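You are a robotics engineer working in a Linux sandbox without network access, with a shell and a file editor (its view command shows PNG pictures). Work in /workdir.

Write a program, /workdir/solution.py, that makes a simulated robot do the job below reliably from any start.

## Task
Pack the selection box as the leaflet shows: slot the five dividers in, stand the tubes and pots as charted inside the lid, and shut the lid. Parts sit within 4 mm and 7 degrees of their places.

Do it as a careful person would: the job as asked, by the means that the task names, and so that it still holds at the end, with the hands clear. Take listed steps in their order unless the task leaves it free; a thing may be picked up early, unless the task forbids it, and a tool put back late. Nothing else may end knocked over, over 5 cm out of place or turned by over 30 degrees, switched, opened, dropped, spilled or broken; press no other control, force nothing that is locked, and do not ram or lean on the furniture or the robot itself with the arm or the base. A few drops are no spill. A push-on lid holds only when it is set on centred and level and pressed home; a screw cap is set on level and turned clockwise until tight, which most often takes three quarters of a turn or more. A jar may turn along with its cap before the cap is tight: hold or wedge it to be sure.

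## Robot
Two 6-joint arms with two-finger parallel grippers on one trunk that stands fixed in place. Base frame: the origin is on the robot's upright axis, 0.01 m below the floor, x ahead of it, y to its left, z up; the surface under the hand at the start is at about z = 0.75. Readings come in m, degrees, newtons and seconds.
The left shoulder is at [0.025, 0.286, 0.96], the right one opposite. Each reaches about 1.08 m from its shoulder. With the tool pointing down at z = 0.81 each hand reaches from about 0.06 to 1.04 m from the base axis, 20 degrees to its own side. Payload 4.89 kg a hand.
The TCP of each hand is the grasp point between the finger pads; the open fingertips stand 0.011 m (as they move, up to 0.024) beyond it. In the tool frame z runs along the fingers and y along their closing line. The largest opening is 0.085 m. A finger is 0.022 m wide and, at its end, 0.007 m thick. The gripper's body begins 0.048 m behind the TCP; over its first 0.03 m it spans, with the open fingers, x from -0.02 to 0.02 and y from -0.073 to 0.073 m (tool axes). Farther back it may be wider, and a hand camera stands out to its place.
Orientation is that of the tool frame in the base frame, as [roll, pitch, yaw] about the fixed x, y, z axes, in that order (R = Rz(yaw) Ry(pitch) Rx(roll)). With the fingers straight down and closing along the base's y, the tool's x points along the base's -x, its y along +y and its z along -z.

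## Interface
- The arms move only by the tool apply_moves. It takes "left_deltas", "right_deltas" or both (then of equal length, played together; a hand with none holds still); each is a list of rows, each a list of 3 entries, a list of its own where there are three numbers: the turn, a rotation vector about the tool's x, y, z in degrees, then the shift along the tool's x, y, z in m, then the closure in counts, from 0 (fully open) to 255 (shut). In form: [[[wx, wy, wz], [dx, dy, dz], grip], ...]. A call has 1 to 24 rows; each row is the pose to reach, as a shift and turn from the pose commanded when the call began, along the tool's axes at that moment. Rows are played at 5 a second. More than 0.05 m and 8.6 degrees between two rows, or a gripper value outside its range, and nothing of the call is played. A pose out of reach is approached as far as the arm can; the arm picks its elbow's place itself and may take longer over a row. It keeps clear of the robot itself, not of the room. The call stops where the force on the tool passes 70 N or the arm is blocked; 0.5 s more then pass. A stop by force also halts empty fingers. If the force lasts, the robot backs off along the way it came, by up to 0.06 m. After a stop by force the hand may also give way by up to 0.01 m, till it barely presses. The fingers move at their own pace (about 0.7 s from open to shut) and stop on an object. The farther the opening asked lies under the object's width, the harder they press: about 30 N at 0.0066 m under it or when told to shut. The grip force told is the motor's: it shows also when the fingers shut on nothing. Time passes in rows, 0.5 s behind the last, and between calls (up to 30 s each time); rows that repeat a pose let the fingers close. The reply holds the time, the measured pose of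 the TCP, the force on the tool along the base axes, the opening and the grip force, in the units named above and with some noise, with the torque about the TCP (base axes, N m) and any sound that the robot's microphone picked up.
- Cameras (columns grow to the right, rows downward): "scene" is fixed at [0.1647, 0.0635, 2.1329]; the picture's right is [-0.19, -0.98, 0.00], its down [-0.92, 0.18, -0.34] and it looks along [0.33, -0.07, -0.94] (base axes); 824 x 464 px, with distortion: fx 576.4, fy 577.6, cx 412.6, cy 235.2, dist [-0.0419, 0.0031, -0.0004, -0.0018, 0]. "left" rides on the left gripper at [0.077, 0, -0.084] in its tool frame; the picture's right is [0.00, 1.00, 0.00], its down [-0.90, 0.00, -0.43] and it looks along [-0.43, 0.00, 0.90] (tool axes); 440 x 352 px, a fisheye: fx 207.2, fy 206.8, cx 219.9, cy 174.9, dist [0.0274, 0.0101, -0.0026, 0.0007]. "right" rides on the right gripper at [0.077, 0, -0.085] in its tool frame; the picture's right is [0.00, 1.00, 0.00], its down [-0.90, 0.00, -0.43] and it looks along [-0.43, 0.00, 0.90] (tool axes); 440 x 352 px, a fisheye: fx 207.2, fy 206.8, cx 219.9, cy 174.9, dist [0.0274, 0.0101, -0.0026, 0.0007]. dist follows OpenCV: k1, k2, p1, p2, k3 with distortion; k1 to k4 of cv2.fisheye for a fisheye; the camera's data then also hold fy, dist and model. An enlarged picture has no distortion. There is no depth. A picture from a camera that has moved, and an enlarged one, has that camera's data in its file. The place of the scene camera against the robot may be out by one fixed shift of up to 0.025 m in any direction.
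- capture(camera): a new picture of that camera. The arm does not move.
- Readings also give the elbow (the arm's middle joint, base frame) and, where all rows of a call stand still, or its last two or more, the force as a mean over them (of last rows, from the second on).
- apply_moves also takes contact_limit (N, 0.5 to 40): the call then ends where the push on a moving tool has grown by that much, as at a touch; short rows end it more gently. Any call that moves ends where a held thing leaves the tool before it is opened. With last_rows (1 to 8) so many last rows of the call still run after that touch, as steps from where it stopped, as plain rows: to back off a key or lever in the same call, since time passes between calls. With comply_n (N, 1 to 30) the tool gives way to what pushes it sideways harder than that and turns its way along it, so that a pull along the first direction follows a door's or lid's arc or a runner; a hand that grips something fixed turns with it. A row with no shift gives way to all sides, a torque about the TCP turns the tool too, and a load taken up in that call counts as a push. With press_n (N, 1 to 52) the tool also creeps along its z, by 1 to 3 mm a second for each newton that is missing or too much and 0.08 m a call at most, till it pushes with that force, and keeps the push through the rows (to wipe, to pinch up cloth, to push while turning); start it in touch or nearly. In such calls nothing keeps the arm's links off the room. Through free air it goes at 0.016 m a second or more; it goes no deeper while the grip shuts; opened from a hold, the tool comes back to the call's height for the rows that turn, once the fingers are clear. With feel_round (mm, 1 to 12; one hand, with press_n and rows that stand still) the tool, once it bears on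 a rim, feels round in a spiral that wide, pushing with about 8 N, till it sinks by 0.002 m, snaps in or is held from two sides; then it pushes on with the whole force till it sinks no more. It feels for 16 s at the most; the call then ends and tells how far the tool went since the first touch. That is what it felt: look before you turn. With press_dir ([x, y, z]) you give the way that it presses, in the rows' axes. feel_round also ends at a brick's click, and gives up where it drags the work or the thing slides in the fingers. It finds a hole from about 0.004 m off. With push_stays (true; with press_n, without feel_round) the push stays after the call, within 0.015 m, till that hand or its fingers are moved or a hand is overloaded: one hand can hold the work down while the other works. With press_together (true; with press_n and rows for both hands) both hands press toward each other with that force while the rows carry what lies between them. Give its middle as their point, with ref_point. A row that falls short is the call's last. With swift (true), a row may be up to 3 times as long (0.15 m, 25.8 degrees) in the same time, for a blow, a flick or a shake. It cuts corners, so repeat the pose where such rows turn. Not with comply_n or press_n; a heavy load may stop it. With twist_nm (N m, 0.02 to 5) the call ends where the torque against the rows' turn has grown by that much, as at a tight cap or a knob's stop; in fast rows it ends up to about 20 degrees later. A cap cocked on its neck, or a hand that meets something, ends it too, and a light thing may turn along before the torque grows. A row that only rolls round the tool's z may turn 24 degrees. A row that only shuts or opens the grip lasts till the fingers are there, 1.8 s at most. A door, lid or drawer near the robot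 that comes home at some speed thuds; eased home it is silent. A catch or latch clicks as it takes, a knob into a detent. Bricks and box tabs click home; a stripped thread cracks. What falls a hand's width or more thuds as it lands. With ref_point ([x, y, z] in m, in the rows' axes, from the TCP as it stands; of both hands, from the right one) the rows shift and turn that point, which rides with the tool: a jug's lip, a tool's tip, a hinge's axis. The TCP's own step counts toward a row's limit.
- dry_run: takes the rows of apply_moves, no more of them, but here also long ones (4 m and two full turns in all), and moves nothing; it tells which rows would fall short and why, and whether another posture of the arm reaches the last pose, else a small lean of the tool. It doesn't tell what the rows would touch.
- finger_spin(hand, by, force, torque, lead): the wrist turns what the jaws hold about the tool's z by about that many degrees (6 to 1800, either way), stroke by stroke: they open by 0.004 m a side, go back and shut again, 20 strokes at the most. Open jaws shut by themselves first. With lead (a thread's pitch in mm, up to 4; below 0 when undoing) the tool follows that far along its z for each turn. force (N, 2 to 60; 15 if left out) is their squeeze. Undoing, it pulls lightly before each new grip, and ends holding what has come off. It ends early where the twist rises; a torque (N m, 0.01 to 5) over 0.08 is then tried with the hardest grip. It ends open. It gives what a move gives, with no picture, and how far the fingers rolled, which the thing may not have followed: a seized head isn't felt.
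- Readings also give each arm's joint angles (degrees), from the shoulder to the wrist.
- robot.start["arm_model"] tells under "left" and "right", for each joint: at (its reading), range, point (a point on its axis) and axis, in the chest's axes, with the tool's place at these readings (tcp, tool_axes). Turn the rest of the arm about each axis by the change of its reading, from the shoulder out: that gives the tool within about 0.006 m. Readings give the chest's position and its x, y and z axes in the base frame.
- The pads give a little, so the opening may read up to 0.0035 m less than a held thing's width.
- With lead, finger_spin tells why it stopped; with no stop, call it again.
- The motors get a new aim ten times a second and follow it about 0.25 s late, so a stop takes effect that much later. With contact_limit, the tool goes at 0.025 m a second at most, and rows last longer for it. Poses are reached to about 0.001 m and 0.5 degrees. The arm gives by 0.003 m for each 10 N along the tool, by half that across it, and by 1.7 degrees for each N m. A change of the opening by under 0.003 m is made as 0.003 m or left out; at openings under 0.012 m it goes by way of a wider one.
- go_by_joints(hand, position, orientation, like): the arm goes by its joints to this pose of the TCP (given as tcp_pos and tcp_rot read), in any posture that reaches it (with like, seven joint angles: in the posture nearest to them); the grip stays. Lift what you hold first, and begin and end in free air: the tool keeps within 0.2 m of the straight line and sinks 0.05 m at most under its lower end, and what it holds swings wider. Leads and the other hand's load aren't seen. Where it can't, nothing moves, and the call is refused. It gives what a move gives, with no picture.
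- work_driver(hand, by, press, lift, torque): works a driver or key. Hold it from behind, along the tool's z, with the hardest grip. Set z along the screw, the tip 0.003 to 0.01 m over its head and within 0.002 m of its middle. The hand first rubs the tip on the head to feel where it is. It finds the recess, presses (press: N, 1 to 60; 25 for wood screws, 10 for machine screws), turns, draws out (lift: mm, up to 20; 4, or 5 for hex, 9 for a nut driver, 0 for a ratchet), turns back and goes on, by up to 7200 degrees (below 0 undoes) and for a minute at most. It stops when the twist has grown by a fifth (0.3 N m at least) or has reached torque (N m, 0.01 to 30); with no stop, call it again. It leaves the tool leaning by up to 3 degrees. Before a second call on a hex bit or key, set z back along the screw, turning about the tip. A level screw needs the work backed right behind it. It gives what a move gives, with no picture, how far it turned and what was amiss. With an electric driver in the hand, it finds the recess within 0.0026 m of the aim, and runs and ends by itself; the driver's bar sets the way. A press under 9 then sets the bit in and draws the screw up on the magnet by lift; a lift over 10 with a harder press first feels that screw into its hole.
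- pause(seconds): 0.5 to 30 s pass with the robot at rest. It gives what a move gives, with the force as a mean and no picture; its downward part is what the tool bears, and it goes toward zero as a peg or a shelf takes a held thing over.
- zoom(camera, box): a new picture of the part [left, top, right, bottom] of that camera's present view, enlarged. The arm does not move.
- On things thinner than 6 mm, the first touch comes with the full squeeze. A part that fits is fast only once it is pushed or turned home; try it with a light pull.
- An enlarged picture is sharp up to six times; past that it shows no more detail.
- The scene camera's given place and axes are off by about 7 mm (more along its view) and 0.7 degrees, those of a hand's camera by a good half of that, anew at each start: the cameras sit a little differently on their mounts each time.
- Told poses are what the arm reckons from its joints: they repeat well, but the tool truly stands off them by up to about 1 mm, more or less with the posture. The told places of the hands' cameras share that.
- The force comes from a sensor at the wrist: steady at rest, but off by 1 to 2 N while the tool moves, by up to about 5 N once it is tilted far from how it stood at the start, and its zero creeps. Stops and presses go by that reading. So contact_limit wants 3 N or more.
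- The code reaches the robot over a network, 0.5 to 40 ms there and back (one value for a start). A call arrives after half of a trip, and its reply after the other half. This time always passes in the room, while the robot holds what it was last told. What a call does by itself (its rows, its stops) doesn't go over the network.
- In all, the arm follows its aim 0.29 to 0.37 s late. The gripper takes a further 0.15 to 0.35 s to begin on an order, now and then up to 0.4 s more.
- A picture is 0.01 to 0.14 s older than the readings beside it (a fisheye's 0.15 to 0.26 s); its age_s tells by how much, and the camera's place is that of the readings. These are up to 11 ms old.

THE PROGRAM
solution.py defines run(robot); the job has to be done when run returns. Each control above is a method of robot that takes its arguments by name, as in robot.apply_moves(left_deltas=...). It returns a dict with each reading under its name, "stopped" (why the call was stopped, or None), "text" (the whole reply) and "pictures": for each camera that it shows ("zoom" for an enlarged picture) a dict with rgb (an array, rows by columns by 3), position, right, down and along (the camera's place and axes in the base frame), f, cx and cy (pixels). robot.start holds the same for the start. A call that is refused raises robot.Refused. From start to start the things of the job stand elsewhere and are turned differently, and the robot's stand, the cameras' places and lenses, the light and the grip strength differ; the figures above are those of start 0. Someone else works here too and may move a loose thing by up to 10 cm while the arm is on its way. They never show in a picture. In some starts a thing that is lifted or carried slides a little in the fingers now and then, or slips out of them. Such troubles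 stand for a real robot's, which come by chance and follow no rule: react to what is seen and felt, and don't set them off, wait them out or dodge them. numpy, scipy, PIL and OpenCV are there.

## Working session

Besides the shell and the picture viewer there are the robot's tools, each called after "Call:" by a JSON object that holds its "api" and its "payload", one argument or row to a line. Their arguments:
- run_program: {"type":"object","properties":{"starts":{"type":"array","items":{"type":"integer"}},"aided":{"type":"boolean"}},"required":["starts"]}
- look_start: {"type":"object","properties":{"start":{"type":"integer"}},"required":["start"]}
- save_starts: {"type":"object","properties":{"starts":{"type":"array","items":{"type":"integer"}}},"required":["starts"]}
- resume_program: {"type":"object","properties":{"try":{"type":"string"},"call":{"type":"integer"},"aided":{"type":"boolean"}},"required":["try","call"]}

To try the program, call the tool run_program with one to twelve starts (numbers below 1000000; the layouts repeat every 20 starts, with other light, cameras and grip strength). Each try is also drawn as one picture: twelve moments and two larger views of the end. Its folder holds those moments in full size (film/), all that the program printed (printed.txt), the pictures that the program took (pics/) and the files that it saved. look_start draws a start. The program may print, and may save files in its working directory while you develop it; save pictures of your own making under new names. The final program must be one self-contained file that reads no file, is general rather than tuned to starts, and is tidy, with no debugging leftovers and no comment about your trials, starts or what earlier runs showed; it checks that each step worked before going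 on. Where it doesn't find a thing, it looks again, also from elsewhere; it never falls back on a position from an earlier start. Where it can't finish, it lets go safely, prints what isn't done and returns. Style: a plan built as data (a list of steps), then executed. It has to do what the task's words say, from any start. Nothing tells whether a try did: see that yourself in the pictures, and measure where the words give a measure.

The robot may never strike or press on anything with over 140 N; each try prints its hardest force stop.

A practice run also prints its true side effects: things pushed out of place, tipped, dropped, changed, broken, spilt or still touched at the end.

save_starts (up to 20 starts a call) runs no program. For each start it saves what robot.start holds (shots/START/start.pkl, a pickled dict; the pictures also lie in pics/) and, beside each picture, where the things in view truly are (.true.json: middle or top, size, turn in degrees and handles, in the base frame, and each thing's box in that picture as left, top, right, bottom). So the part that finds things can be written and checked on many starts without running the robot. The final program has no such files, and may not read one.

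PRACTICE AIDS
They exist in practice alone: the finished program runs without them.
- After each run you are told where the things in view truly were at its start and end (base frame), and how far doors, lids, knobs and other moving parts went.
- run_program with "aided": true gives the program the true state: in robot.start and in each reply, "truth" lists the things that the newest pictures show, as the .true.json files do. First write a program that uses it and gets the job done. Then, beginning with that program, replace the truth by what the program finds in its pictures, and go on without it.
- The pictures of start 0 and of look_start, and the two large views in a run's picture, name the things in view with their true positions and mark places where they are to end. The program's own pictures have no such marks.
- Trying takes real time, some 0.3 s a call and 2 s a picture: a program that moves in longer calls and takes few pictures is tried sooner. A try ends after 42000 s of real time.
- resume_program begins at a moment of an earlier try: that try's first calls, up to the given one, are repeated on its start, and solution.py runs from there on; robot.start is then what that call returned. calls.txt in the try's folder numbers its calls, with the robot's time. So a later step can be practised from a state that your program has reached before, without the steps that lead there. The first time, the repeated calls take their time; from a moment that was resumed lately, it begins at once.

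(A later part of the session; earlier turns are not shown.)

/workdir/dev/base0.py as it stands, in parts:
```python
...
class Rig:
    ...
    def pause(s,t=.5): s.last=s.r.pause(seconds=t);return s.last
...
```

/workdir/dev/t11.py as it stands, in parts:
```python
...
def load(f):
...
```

Call:
{"api": "run_program", "payload": {
  "starts": [133,138,101,107,114,111],
  "aided": true
}}

```text
start 133: the program ran to its end; ended at 901 s after 511 calls; force stops 1, the hardest at 70 N; side effects: none; picture: runs/029_start133/film.png
truly, at the start (base frame, m): selection box middle [0.81, -0.246, 0.762], turned 83.0 degrees; long divider middle [0.902, 0.038, 0.768], turned -125.0 degrees; short divider middle [0.863, 0.142, 0.768], turned -35.0 degrees; short divider middle [0.839, 0.108, 0.768], turned -35.0 degrees; short divider middle [0.815, 0.075, 0.768], turned -35.0 degrees; short divider middle [0.791, 0.041, 0.768], turned -35.0 degrees; green straw tube middle [0.76, -0.44, 0.768], turned 163.0 degrees; purple straw tube middle [0.497, -0.233, 0.768], turned 32.0 degrees; red straw tube middle [0.446, -0.433, 0.768], turned 106.0 degrees; orange straw tube middle [0.47, -0.366, 0.768], turned 156.0 degrees; yellow straw tube middle [0.706, -0.486, 0.768], turned 59.0 degrees; red sherbet pot middle [0.635, -0.268, 0.768], turned -47.0 degrees; orange sherbet pot middle [0.692, -0.188, 0.768], turned 8.0 degrees; yellow sherbet pot middle [0.659, -0.351, 0.768], turned -77.0 degrees; green sherbet pot middle [0.827, -0.428, 0.768], turned -65.0 degrees; purple sherbet pot middle [0.61, -0.08, 0.768], turned 161.0 degrees
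truly, at the end (base frame, m): selection box middle [0.808, -0.246, 0.762], turned 83.0 degrees; long divider middle [0.808, -0.246, 0.764], turned -97.0 degrees; short divider middle [0.816, -0.176, 0.764], turned -8.0 degrees; short divider middle [0.8, -0.316, 0.764], turned 173.0 degrees; short divider middle [0.805, -0.269, 0.764], turned -7.0 degrees; short divider middle [0.811, -0.222, 0.764], turned -8.0 degrees; green straw tube middle [0.773, -0.336, 0.772], turned 156.0 degrees; purple straw tube middle [0.779, -0.29, 0.772], turned 25.0 degrees; red straw tube middle [0.785, -0.243, 0.772], turned 99.0 degrees; orange straw tube middle [0.791, -0.197, 0.772], turned 149.0 degrees; yellow straw tube middle [0.796, -0.15, 0.772], turned 43.0 degrees; red sherbet pot middle [0.82, -0.344, 0.772], turned -52.0 degrees; orange sherbet pot middle [0.825, -0.295, 0.772], turned 46.0 degrees; yellow sherbet pot middle [0.832, -0.249, 0.772], turned -54.0 degrees; green sherbet pot middle [0.837, -0.201, 0.772], turned -73.0 degrees; purple sherbet pot middle [0.843, -0.156, 0.772], turned 155.0 degrees
slot in short divider 1: the fingers missed the short divider
slot in short divider 1: the short divider slipped out of the fingers
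The box is packed and shut.

start 138: the program ran to its end; ended at 723 s after 436 calls; force stops 0; side effects: none; picture: runs/029_start138/film.png
truly, at the start (base frame, m): selection box middle [0.723, 0.232, 0.76], turned -82.0 degrees; long divider middle [0.744, 0.489, 0.766], turned -109.0 degrees; short divider middle [0.678, 0.577, 0.766], turned -19.0 degrees; short divider middle [0.664, 0.539, 0.766], turned -19.0 degrees; short divider middle [0.651, 0.5, 0.766], turned -19.0 degrees; short divider middle [0.637, 0.461, 0.766], turned -19.0 degrees; green straw tube middle [0.577, -0.03, 0.766], turned 15.0 degrees; red straw tube middle [0.9, 0.057, 0.766], turned 26.0 degrees; orange straw tube middle [1.058, 0.114, 0.766], turned -136.0 degrees; yellow straw tube middle [0.604, 0.248, 0.766], turned 12.0 degrees; red sherbet pot middle [0.665, -0.014, 0.766], turned -100.0 degrees; orange sherbet pot middle [0.822, 0.005, 0.766], turned -146.0 degrees; yellow sherbet pot middle [0.802, 0.074, 0.766], turned 75.0 degrees; green sherbet pot middle [0.577, 0.182, 0.766], turned 90.0 degrees; purple sherbet pot middle [0.859, -0.07, 0.766], turned -13.0 degrees; divider holder middle [0.686, 0.51, 0.752], turned -109.0 degrees
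truly, at the end (base frame, m): selection box middle [0.681, 0.244, 0.76], turned -85.0 degrees; long divider middle [0.681, 0.243, 0.762], turned -85.0 degrees; short divider middle [0.675, 0.314, 0.762], turned 5.0 degrees; short divider middle [0.679, 0.267, 0.762], turned 5.0 degrees; short divider middle [0.683, 0.22, 0.762], turned 5.0 degrees; short divider middle [0.686, 0.173, 0.762], turned 5.0 degrees; green straw tube middle [0.696, 0.339, 0.77], turned 4.0 degrees; purple straw tube middle [0.7, 0.293, 0.77], turned 46.0 degrees; red straw tube middle [0.703, 0.245, 0.77], turned -30.0 degrees; orange straw tube middle [0.708, 0.2, 0.77], turned -146.0 degrees; yellow straw tube middle [0.713, 0.152, 0.77], turned 17.0 degrees; red sherbet pot middle [0.65, 0.336, 0.77], turned -95.0 degrees; green sherbet pot middle [0.661, 0.194, 0.77], turned 94.0 degrees; purple sherbet pot middle [0.665, 0.148, 0.77], turned -9.0 degrees; teal t-shirt middle [0.504, 0.875, 0.747], its own corners (two of the hem, then the upper outer ends) [[0.294, 0.638, 0.746], [0.209, 0.992, 0.747], [0.564, 1.172, 0.747], [0.691, 0.638, 0.747]], the middle of its top edge [0.722, 0.927, 0.746], 100% lying open
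truly, parts that move: selection box lid turns from 0 (shut) to 112 (open) degrees: 112 at the start, 112 to 125 on the way, 125 at the end
The box is packed and shut.

start 101: the program ran to its end; ended at 1084 s after 602 calls; force stops 0; side effects: none; picture: runs/029_start101/film.png
truly, at the start (base frame, m): selection box middle [0.779, -0.068, 0.748], turned -94.0 degrees; long divider middle [0.821, 0.214, 0.754], turned -84.0 degrees; short divider middle [0.723, 0.266, 0.754], turned 6.0 degrees; short divider middle [0.727, 0.226, 0.754], turned 6.0 degrees; short divider middle [0.731, 0.185, 0.754], turned 6.0 degrees; short divider middle [0.735, 0.144, 0.754], turned 6.0 degrees; green straw tube middle [0.845, -0.368, 0.754], turned -123.0 degrees; purple straw tube middle [0.649, -0.255, 0.754], turned 81.0 degrees; red straw tube middle [0.844, -0.258, 0.754], turned -89.0 degrees; orange straw tube middle [0.608, -0.327, 0.754], turned -92.0 degrees; yellow straw tube middle [0.924, -0.097, 0.754], turned 116.0 degrees; red sherbet pot middle [0.953, -0.163, 0.753], turned -124.0 degrees; orange sherbet pot middle [0.895, 0.095, 0.753], turned -71.0 degrees; yellow sherbet pot middle [0.992, -0.305, 0.753], turned -71.0 degrees; green sherbet pot middle [0.884, 0.014, 0.753], turned -96.0 degrees; purple sherbet pot middle [0.653, -0.004, 0.753], turned -83.0 degrees
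truly, at the end (base frame, m): selection box middle [0.747, -0.083, 0.748], turned -82.0 degrees; long divider middle [0.747, -0.083, 0.75], turned -82.0 degrees; short divider middle [0.737, -0.013, 0.75], turned 8.0 degrees; short divider middle [0.744, -0.059, 0.75], turned 8.0 degrees; short divider middle [0.751, -0.106, 0.75], turned 8.0 degrees; short divider middle [0.756, -0.152, 0.75], turned 8.0 degrees; green straw tube middle [0.758, 0.013, 0.758], turned -115.0 degrees; purple straw tube middle [0.764, -0.033, 0.758], turned 90.0 degrees; red straw tube middle [0.77, -0.079, 0.758], turned -96.0 degrees; orange straw tube middle [0.778, -0.126, 0.758], turned -84.0 degrees; yellow sherbet pot middle [0.724, -0.086, 0.757], turned -62.0 degrees; green sherbet pot middle [0.732, -0.133, 0.757], turned -53.0 degrees; purple sherbet pot middle [0.737, -0.179, 0.757], turned -59.0 degrees
find the tubes and pots: not to be seen: green pot
find the tubes and pots: not to be seen: green pot
find the tubes and pots: not to be seen: green pot
The box is packed and shut.

start 107: the program ran to its end; ended at 712 s after 412 calls; force stops 0; side effects: none; picture: runs/029_start107/film.png
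truly, at the start (base frame, m): selection box middle [0.741, 0.078, 0.758], turned -76.0 degrees; long divider middle [0.734, 0.396, 0.764], turned -48.0 degrees; short divider middle [0.625, 0.38, 0.764], turned 42.0 degrees; short divider middle [0.653, 0.349, 0.764], turned 42.0 degrees; short divider middle [0.68, 0.319, 0.764], turned 42.0 degrees; short divider middle [0.708, 0.289, 0.764], turned 42.0 degrees; green straw tube middle [0.739, -0.255, 0.764], turned -80.0 degrees; purple straw tube middle [0.968, 0.051, 0.764], turned -138.0 degrees; red straw tube middle [0.812, -0.184, 0.764], turned -161.0 degrees; orange straw tube middle [0.718, -0.102, 0.764], turned 133.0 degrees; yellow straw tube middle [0.916, -0.039, 0.764], turned 127.0 degrees; red sherbet pot middle [0.66, -0.097, 0.763], turned -88.0 degrees; orange sherbet pot middle [0.871, 0.057, 0.763], turned 27.0 degrees; yellow sherbet pot middle [1.016, -0.083, 0.763], turned -92.0 degrees; green sherbet pot middle [0.636, 0.072, 0.763], turned 79.0 degrees; purple sherbet pot middle [0.856, -0.133, 0.763], turned 79.0 degrees
truly, at the end (base frame, m): selection box middle [0.742, 0.077, 0.758], turned -76.0 degrees; long divider middle [0.742, 0.077, 0.76], turned -76.0 degrees; short divider middle [0.725, 0.145, 0.76], turned 14.0 degrees; short divider middle [0.736, 0.099, 0.76], turned 13.0 degrees; short divider middle [0.747, 0.053, 0.76], turned 14.0 degrees; short divider middle [0.758, 0.008, 0.76], turned 14.0 degrees; green straw tube middle [0.743, 0.172, 0.768], turned -81.0 degrees; red straw tube middle [0.766, 0.083, 0.768], turned -162.0 degrees; orange straw tube middle [0.775, 0.037, 0.768], turned 131.0 degrees; red sherbet pot middle [0.696, 0.162, 0.767],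 turned -89.0 degrees; yellow sherbet pot middle [0.72, 0.071, 0.767], turned -47.0 degrees; green sherbet pot middle [0.73, 0.026, 0.767], turned 77.0 degrees; purple sherbet pot middle [0.741, -0.019, 0.767], turned 77.0 degrees; teal t-shirt middle [0.542, 0.755, 0.744], its own corners (two of the hem, then the upper outer ends) [[0.338, 0.512, 0.744], [0.244, 0.865, 0.745], [0.595, 1.053, 0.745], [0.736, 0.522, 0.745]], the middle of its top edge [0.759, 0.813, 0.744], 100% lying open
The box is packed and shut.

start 114: the program ran to its end; ended at 688 s after 415 calls; force stops 0; side effects: none; picture: runs/029_start114/film.png
truly, at the start (base frame, m): selection box middle [0.649, -0.015, 0.76], turned -3.0 degrees; long divider middle [0.83, 0.171, 0.766], turned -79.0 degrees; short divider middle [0.728, 0.214, 0.766], turned 11.0 degrees; short divider middle [0.736, 0.174, 0.766], turned 11.0 degrees; short divider middle [0.744, 0.134, 0.766], turned 11.0 degrees; short divider middle [0.751, 0.093, 0.766], turned 11.0 degrees; green straw tube middle [0.533, -0.106, 0.766], turned -153.0 degrees; purple straw tube middle [0.697, -0.152, 0.766], turned 92.0 degrees; red straw tube middle [0.88, -0.039, 0.766], turned -15.0 degrees; orange straw tube middle [0.568, -0.319, 0.766], turned -160.0 degrees; yellow straw tube middle [0.641, -0.29, 0.766], turned 120.0 degrees; red sherbet pot middle [0.689, -0.234, 0.766], turned -132.0 degrees; orange sherbet pot middle [0.646, -0.364, 0.766], turned -148.0 degrees; yellow sherbet pot middle [0.923, -0.343, 0.766], turned -129.0 degrees; green sherbet pot middle [0.836, -0.289, 0.766], turned -28.0 degrees; purple sherbet pot middle [0.798, -0.416, 0.766], turned 105.0 degrees
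truly, at the end (base frame, m): selection box middle [0.649, -0.014, 0.76], turned -2.0 degrees; long divider middle [0.649, -0.014, 0.762], turned -2.0 degrees; short divider middle [0.579, -0.011, 0.762], turned 88.0 degrees; short divider middle [0.626, -0.013, 0.762], turned 88.0 degrees; short divider middle [0.672, -0.014, 0.762], turned -93.0 degrees; short divider middle [0.72, -0.016, 0.762], turned -93.0 degrees; green straw tube middle [0.557, 0.012, 0.77], turned -155.0 degrees; purple straw tube middle [0.604, 0.012, 0.77], turned 89.0 degrees; red straw tube middle [0.65, 0.01, 0.77], turned -17.0 degrees; orange straw tube middle [0.697, 0.008, 0.77], turned -163.0 degrees; yellow straw tube middle [0.744, 0.005, 0.77], turned 117.0 degrees; red sherbet pot middle [0.555, -0.033, 0.77], turned -135.0 degrees; orange sherbet pot middle [0.602, -0.036, 0.77], turned -150.0 degrees; yellow sherbet pot middle [0.649, -0.038, 0.77], turned -130.0 degrees; green sherbet pot middle [0.695, -0.04, 0.77], turned -30.0 degrees; purple sherbet pot middle [0.742, -0.042, 0.77], turned 104.0 degrees
The box is packed and shut.

start 111: the program ran to its end; ended at 806 s after 465 calls; force stops 0; side effects: none; picture: runs/029_start111/film.png
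truly, at the start (base frame, m): selection box middle [0.773, 0.111, 0.754], turned -90.0 degrees; long divider middle [0.856, 0.361, 0.76], turned -77.0 degrees; short divider middle [0.753, 0.401, 0.76], turned 13.0 degrees; short divider middle [0.762, 0.361, 0.76], turned 13.0 degrees; short divider middle [0.771, 0.321, 0.76], turned 13.0 degrees; short divider middle [0.78, 0.281, 0.76], turned 13.0 degrees; green straw tube middle [0.929, -0.093, 0.76], turned -53.0 degrees; purple straw tube middle [0.941, 0.188, 0.76], turned 14.0 degrees; red straw tube middle [0.836, -0.081, 0.76], turned 72.0 degrees; orange straw tube middle [0.648, -0.048, 0.76], turned 116.0 degrees; yellow straw tube middle [1.009, -0.117, 0.76], turned -9.0 degrees; red sherbet pot middle [0.901, 0.131, 0.759], turned -136.0 degrees; orange sherbet pot middle [0.748, -0.082, 0.759], turned 51.0 degrees; yellow sherbet pot middle [0.898, -0.015, 0.759], turned -98.0 degrees; green sherbet pot middle [0.667, 0.041, 0.759], turned 133.0 degrees; purple sherbet pot middle [0.594, -0.185, 0.759], turned -56.0 degrees
truly, at the end (base frame, m): selection box middle [0.773, 0.111, 0.754], turned -90.0 degrees; long divider middle [0.773, 0.111, 0.756], turned -90.0 degrees; short divider middle [0.773, 0.181, 0.756], turned 0.0 degrees; short divider middle [0.773, 0.134, 0.756], turned 0.0 degrees; short divider middle [0.773, 0.087, 0.756], turned 1.0 degrees; short divider middle [0.774, 0.04, 0.756], turned 0.0 degrees; green straw tube middle [0.796, 0.204, 0.764], turned -68.0 degrees; red straw tube middle [0.796, 0.11, 0.764], turned 72.0 degrees; orange straw tube middle [0.798, 0.063, 0.764], turned 116.0 degrees; yellow straw tube middle [0.797, 0.017, 0.764], turned -10.0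 degrees; orange sherbet pot middle [0.751, 0.157, 0.763], turned 51.0 degrees; green sherbet pot middle [0.75, 0.063, 0.763], turned 133.0 degrees; purple sherbet pot middle [0.751, 0.017, 0.763], turned -54.0 degrees
The box is packed and shut.
```

```bash
cd /workdir && python3 dev/ev.py runs/029_start{133,138,101} | cut -c1-170 | head -120; tail -8 runs/029_start138/log.txt; grep -n '!' runs/029_start133/log.txt | head -20
```

```text
== runs/029_start133
  100 ASIDE short divider [ 0.6943 -0.0357  0.7484] 35 35
  120 LOCATE short divider 1817 89.96 TRUE [-1.1 -0.4  0.2] tilt 90
  135 gripped True 0.003132 0.0232 0
  137 FAIL slot in short divider 1 the fingers missed the short divider
  149 LOCATE short divider 1829 89.38 TRUE [-0.2  0.  -0. ] tilt 90
  159 FAIL slot in short divider 1 the short divider slipped out of the fingers
  171 LOCATE short divider 663.7 178.7 TRUE [0.4 1.  1.5] tilt 0
  185 in_hand short divider [ 2.5568 -0.2674 -1.1821] 0.02422 0.8878 87 was [ 0.3 -0.1 -3.8] tilt 3 TRUE [-2.3  0.1 -2.7] tilt 3
  258 HANDOVER left [ 0.58   -0.17    0.8273] [0.0239 0.     0.0376]
  411 PLACED red pot [-2.4  0.1 -0.6] tilt 0 True
  499 INSPECT [0.2, 0.6, 1.0, 0.4, 0.7, 2.6, 0.2, 1.0, 1.1, 0.4]
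  511 cpu 63.15
== runs/029_start138
  82 seat [ 0.1096  0.152  17.3709] 0.0024
  258 selection box shifted [-40.   7.  12.] in apply_moves limit
  261 selection box shifted [ -5.   0. -11.] in apply_moves
  261 ASIDE orange tube [ 0.76   -0.05    0.7443] 0 45.9
  277 selection box shifted [3. 5. 0.] in apply_moves
  279 BOX MOVED?
  436 cpu 35.45
== runs/029_start101
  95 FAIL find the tubes and pots not to be seen: green pot
  142 FAIL find the tubes and pots not to be seen: green pot
  189 FAIL find the tubes and pots not to be seen: green pot
  241 LOCATE green pot 656.9 4.08 TRUE [-0.2 -0.3 -1. ] tilt 0
  550 selection box shifted [-32. -14.   0.] in apply_moves limit
  602 cpu 75.73
[424] fit_box [-0.3882  0.0014  0.    ] -0.01489 0.6226 99
[424] fit_box [-3.3322 -0.9801  0.    ] 0.05821 0.6479 92
[424] fit_box [ 0.1265 -0.0124  0.    ] 0.005374 0.6242 93
[424] lid 125.5 0.8739 97
[431]    ! apply_moves stopped in row 18 (left hand): the force on the tool changed by as much as was asked; the  {'heard': 'click'}
[431] lid end [0.1705 0.2184 1.394 ]
[435] lid shut? 33 1
[436] cpu 35.45
110:[132]    ! apply_moves stopped in row 13 (left hand): the force on the tool changed by as much as was asked; the  {}
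111:[134]    ! apply_moves stopped in row 1 (left hand): the force on the tool passed its limit at 70 N (the readings {}
140:[159]    ! apply_moves stopped in row 6 (right hand): the held thing left the tool; the commanded pose is now the {}
179:[188]    ! apply_moves stopped in row 15 (right hand): the force on the tool changed by as much as was asked; the {}
200:[212]    ! apply_moves stopped in row 15 (right hand): the force on the tool changed by as much as was asked; the {}
237:[282]    ! apply_moves stopped in row 15 (right hand): the force on the tool changed by as much as was asked; the {}
252:[306]    ! apply_moves stopped in row 15 (right hand): the force on the tool changed by as much as was asked; the {}
262:[325]    ! apply_moves stopped in row 15 (right hand): the force on the tool changed by as much as was asked; the {}
272:[346]    ! apply_moves stopped in row 15 (right hand): the force on the tool changed by as much as was asked; the {}
282:[366]    ! apply_moves stopped in row 15 (right hand): the force on the tool changed by as much as was asked; the {}
292:[385]    ! apply_moves stopped in row 15 (right hand): the force on the tool changed by as much as was asked; the {}
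309:[407]    ! apply_moves stopped in row 15 (right hand): the force on the tool changed by as much as was asked; the {}
326:[430]    ! apply_moves stopped in row 15 (right hand): the force on the tool changed by as much as was asked; the {}
343:[453]    ! apply_moves stopped in row 15 (right hand): the force on the tool changed by as much as was asked; the {}
362:[492]    ! apply_moves stopped in row 15 (right hand): the force on the tool changed by as much as was asked; the {}
391:[506]    ! apply_moves stopped in row 16 (right hand): the force on the tool changed by as much as was asked; the {'heard': 'click'}
```

View /workdir/runs/029_start138/film.png

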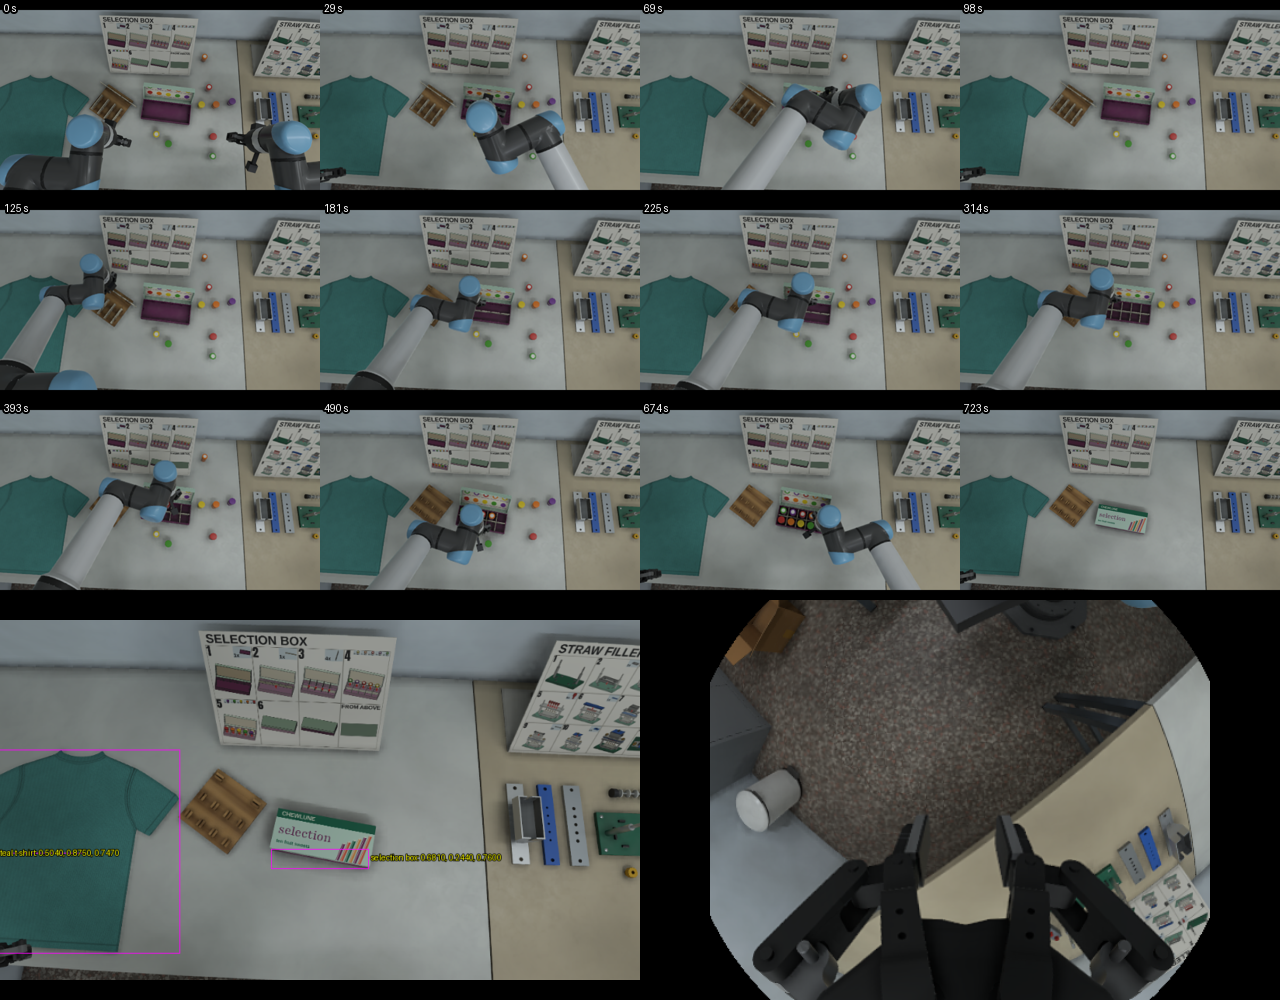

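```bash
cd /workdir && python3 - <<'EOF'
import pickle
for d in ('runs/029_start138','runs/029_start114'):
    L=pickle.load(open(d+'/rec.pkl','rb')); last=None
    for i,(n,k,r) in enumerate(L):
        if r.get('pictures') and i>len(L)-18:
            print(i,n,[t for t in r.get('truth') or [] if 'box' in t['name'] or 'lid' in t['name']])
EOF
ls runs/029_start138 runs/029_start138/film; grep -l "parts that move" -r runs --include=*.txt | head
```

```text
421 zoom [{'name': 'selection box', 'centre': [0.681, 0.244, 0.76], 'size': [0.238, 0.097, 0.032], 'yaw': -85.0, 'tilt': 0, 'foot_top_z': [0.744, 0.776]}]
424 zoom [{'name': 'selection box', 'centre': [0.681, 0.244, 0.76], 'size': [0.238, 0.097, 0.032], 'yaw': -85.0, 'tilt': 0, 'foot_top_z': [0.744, 0.776]}]
435 zoom [{'name': 'selection box', 'centre': [0.681, 0.244, 0.76], 'size': [0.238, 0.097, 0.032], 'yaw': -85.0, 'tilt': 0, 'foot_top_z': [0.744, 0.776]}]
400 zoom [{'name': 'selection box', 'centre': [0.649, -0.014, 0.76], 'size': [0.238, 0.097, 0.032], 'yaw': -2.0, 'tilt': 0, 'foot_top_z': [0.744, 0.776]}]
403 zoom [{'name': 'selection box', 'centre': [0.649, -0.014, 0.76], 'size': [0.238, 0.097, 0.032], 'yaw': -2.0, 'tilt': 0, 'foot_top_z': [0.744, 0.776]}]
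406 zoom [{'name': 'selection box', 'centre': [0.649, -0.014, 0.76], 'size': [0.238, 0.097, 0.032], 'yaw': -2.0, 'tilt': 0, 'foot_top_z': [0.744, 0.776]}]
414 zoom [{'name': 'selection box', 'centre': [0.649, -0.014, 0.76], 'size': [0.238, 0.097, 0.032], 'yaw': -2.0, 'tilt': 0, 'foot_top_z': [0.744, 0.776]}]
runs/029_start138:
calls.txt
film
film.png
log.txt
pics
printed.txt
rec.pkl
snap.pkl
solution.py

runs/029_start138/film:
00_0s.png
01_29s.png
02_69s.png
03_98s.png
04_125s.png
05_181s.png
06_225s.png
07_314s.png
08_393s.png
09_490s.png
10_674s.png
11_723s.png
```

```bash
cd /workdir && python3 - <<'EOF'
import pickle
for d in ('runs/029_start138','runs/029_start111'):
    L=pickle.load(open(d+'/rec.pkl','rb')); last=None
    for i,(n,k,r) in enumerate(L):
        if i>len(L)-14:
            print(i,n,[''.join(w[0] for w in t['name'].split()) for t in r.get('truth') or []])
print([t for t in L[0][2]['truth'] if 'box' in t['name']])
EOF
tail -9 runs/029_start138/calls.txt | cut -c1-150; cat > solution.py <<'EOF'
def run(robot):
    robot.pause(seconds=2)
    robot.capture(camera="scene")
    r = robot.pause(seconds=2)
    print([t["name"] for t in r["truth"]])
EOF
```

```text
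424 zoom ['sb', 'ld', 'sd', 'sd', 'sd', 'sd', 'gst', 'pst', 'rst', 'ost', 'yst', 'rsp', 'osp', 'ysp', 'gsp', 'psp']
425 apply_moves ['sb', 'ld', 'sd', 'sd', 'sd', 'sd', 'gst', 'pst', 'rst', 'ost', 'yst', 'rsp', 'osp', 'ysp', 'gsp', 'psp']
426 apply_moves ['sb', 'ld', 'sd', 'sd', 'sd', 'sd', 'gst', 'pst', 'rst', 'ost', 'yst', 'rsp', 'osp', 'ysp', 'gsp', 'psp']
427 apply_moves ['sb', 'ld', 'sd', 'sd', 'sd', 'sd', 'gst', 'pst', 'rst', 'ost', 'yst', 'rsp', 'osp', 'ysp', 'gsp', 'psp']
428 apply_moves ['sb', 'ld', 'sd', 'sd', 'sd', 'sd', 'gst', 'pst', 'rst', 'ost', 'yst', 'rsp', 'osp', 'ysp', 'gsp', 'psp']
429 pause ['sb', 'ld', 'sd', 'sd', 'sd', 'sd', 'gst', 'pst', 'rst', 'ost', 'yst', 'rsp', 'osp', 'ysp', 'gsp', 'psp']
430 apply_moves ['sb', 'ld', 'sd', 'sd', 'sd', 'sd', 'gst', 'pst', 'rst', 'ost', 'yst', 'rsp', 'osp', 'ysp', 'gsp', 'psp']
431 apply_moves ['sb', 'ld', 'sd', 'sd', 'sd', 'sd', 'gst', 'pst', 'rst', 'ost', 'yst', 'rsp', 'osp', 'ysp', 'gsp', 'psp']
432 apply_moves ['sb', 'ld', 'sd', 'sd', 'sd', 'sd', 'gst', 'pst', 'rst', 'ost', 'yst', 'rsp', 'osp', 'ysp', 'gsp', 'psp']
433 apply_moves ['sb', 'ld', 'sd', 'sd', 'sd', 'sd', 'gst', 'pst', 'rst', 'ost', 'yst', 'rsp', 'osp', 'ysp', 'gsp', 'psp']
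434 pause ['sb', 'ld', 'sd', 'sd', 'sd', 'sd', 'gst', 'pst', 'rst', 'ost', 'yst', 'rsp', 'osp', 'ysp', 'gsp', 'psp']
435 zoom ['sb', 'ld', 'sd', 'sd', 'sd', 'sd', 'gst', 'pst', 'rst', 'ost', 'yst', 'rsp', 'osp', 'ysp', 'gsp', 'psp']
436 apply_moves ['sb', 'ld', 'sd', 'sd', 'sd', 'sd', 'gst', 'pst', 'rst', 'ost', 'yst', 'rsp', 'osp', 'ysp', 'gsp', 'psp']
453 zoom ['sb', 'ld', 'sd', 'sd', 'sd', 'sd', 'gst', 'pst', 'rst', 'ost', 'yst', 'rsp', 'osp', 'ysp', 'gsp', 'psp']
454 apply_moves ['sb', 'ld', 'sd', 'sd', 'sd', 'sd', 'gst', 'pst', 'rst', 'ost', 'yst', 'rsp', 'osp', 'ysp', 'gsp', 'psp']
455 apply_moves ['sb', 'ld', 'sd', 'sd', 'sd', 'sd', 'gst', 'pst', 'rst', 'ost', 'yst', 'rsp', 'osp', 'ysp', 'gsp', 'psp']
456 apply_moves ['sb', 'ld', 'sd', 'sd', 'sd', 'sd', 'gst', 'pst', 'rst', 'ost', 'yst', 'rsp', 'osp', 'ysp', 'gsp', 'psp']
457 apply_moves ['sb', 'ld', 'sd', 'sd', 'sd', 'sd', 'gst', 'pst', 'rst', 'ost', 'yst', 'rsp', 'osp', 'ysp', 'gsp', 'psp']
458 pause ['sb', 'ld', 'sd', 'sd', 'sd', 'sd', 'gst', 'pst', 'rst', 'ost', 'yst', 'rsp', 'osp', 'ysp', 'gsp', 'psp']
459 apply_moves ['sb', 'ld', 'sd', 'sd', 'sd', 'sd', 'gst', 'pst', 'rst', 'ost', 'yst', 'rsp', 'osp', 'ysp', 'gsp', 'psp']
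460 apply_moves ['sb', 'ld', 'sd', 'sd', 'sd', 'sd', 'gst', 'pst', 'rst', 'ost', 'yst', 'rsp', 'osp', 'ysp', 'gsp', 'psp']
461 apply_moves ['sb', 'ld', 'sd', 'sd', 'sd', 'sd', 'gst', 'pst', 'rst', 'ost', 'yst', 'rsp', 'osp', 'ysp', 'gsp', 'psp']
462 apply_moves ['sb', 'ld', 'sd', 'sd', 'sd', 'sd', 'gst', 'pst', 'rst', 'ost', 'yst', 'rsp', 'osp', 'ysp', 'gsp', 'psp']
463 pause ['sb', 'ld', 'sd', 'sd', 'sd', 'sd', 'gst', 'pst', 'rst', 'ost', 'yst', 'rsp', 'osp', 'ysp', 'gsp', 'psp']
464 zoom ['sb', 'ld', 'sd', 'sd', 'sd', 'sd', 'gst', 'pst', 'rst', 'ost', 'yst', 'rsp', 'osp', 'ysp', 'gsp', 'psp']
465 apply_moves ['sb', 'ld', 'sd', 'sd', 'sd', 'sd', 'gst', 'pst', 'rst', 'ost', 'yst', 'rsp', 'osp', 'ysp', 'gsp', 'psp']
[{'name': 'selection box', 'centre': [0.773, 0.111, 0.754], 'size': [0.238, 0.097, 0.032], 'yaw': -90.0, 'tilt': 0, 'foot_top_z': [0.738, 0.77]}]
428 699.2 s apply_moves
429 700.2 s pause
430 706.6 s apply_moves
431 713.5 s apply_moves
432 714.9 s apply_moves
433 717.9 s apply_moves
434 718.9 s pause
435 718.9 s zoom
436 722.9 s apply_moves
```

Call:
{"api": "resume_program", "payload": {
  "try": "029_start138",
  "call": 435,
  "aided": true
}}

```text
start 138: the program ran to its end; ended at 724 s after 3 calls; force stops 0; side effects: none; picture: runs/030_start138/film.png
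truly, at the start (base frame, m): selection box middle [0.723, 0.232, 0.76], turned -82.0 degrees; long divider middle [0.744, 0.489, 0.766], turned -109.0 degrees; short divider middle [0.678, 0.577, 0.766], turned -19.0 degrees; short divider middle [0.664, 0.539, 0.766], turned -19.0 degrees; short divider middle [0.651, 0.5, 0.766], turned -19.0 degrees; short divider middle [0.637, 0.461, 0.766], turned -19.0 degrees; green straw tube middle [0.577, -0.03, 0.766], turned 15.0 degrees; red straw tube middle [0.9, 0.057, 0.766], turned 26.0 degrees; orange straw tube middle [1.058, 0.114, 0.766], turned -136.0 degrees; yellow straw tube middle [0.604, 0.248, 0.766], turned 12.0 degrees; red sherbet pot middle [0.665, -0.014, 0.766], turned -100.0 degrees; orange sherbet pot middle [0.822, 0.005, 0.766], turned -146.0 degrees; yellow sherbet pot middle [0.802, 0.074, 0.766], turned 75.0 degrees; green sherbet pot middle [0.577, 0.182, 0.766], turned 90.0 degrees; purple sherbet pot middle [0.859, -0.07, 0.766], turned -13.0 degrees; divider holder middle [0.686, 0.51, 0.752], turned -109.0 degrees
truly, at the end (base frame, m): selection box middle [0.681, 0.244, 0.76], turned -85.0 degrees; long divider middle [0.681, 0.243, 0.762], turned -85.0 degrees; short divider middle [0.675, 0.314, 0.762], turned 5.0 degrees; short divider middle [0.679, 0.267, 0.762], turned 5.0 degrees; short divider middle [0.683, 0.22, 0.762], turned 5.0 degrees; short divider middle [0.686, 0.173, 0.762], turned 5.0 degrees; green straw tube middle [0.696, 0.339, 0.77], turned 4.0 degrees; orange straw tube middle [0.708, 0.2, 0.77], turned -146.0 degrees; yellow straw tube middle [0.713, 0.152, 0.77], turned 17.0 degrees; red sherbet pot middle [0.65, 0.336, 0.77], turned -95.0 degrees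; orange sherbet pot middle [0.654, 0.289, 0.77], turned -156.0 degrees; yellow sherbet pot middle [0.658, 0.242, 0.77], turned 80.0 degrees; green sherbet pot middle [0.661, 0.194, 0.77], turned 94.0 degrees; purple sherbet pot middle [0.665, 0.148, 0.77], turned -9.0 degrees; selection box lid middle [0.681, 0.244, 0.794], turned to -0.0 degrees (shut 0.0, open 112.0); divider holder middle [0.685, 0.509, 0.752], turned -110.0 degrees
truly, parts that move: selection box lid turns from 0 (shut) to 112 (open) degrees: 112 at the start, -0 to 125 on the way, -0 at the end
['selection box', 'long divider', 'short divider', 'short divider', 'short divider', 'short divider', 'green straw tube', 'red straw tube', 'orange straw tube', 'yellow straw tube', 'red sherbet pot', 'orange sherbet pot', 'yellow sherbet pot', 'green sherbet pot', 'purple sherbet pot', 'selection box lid']
```

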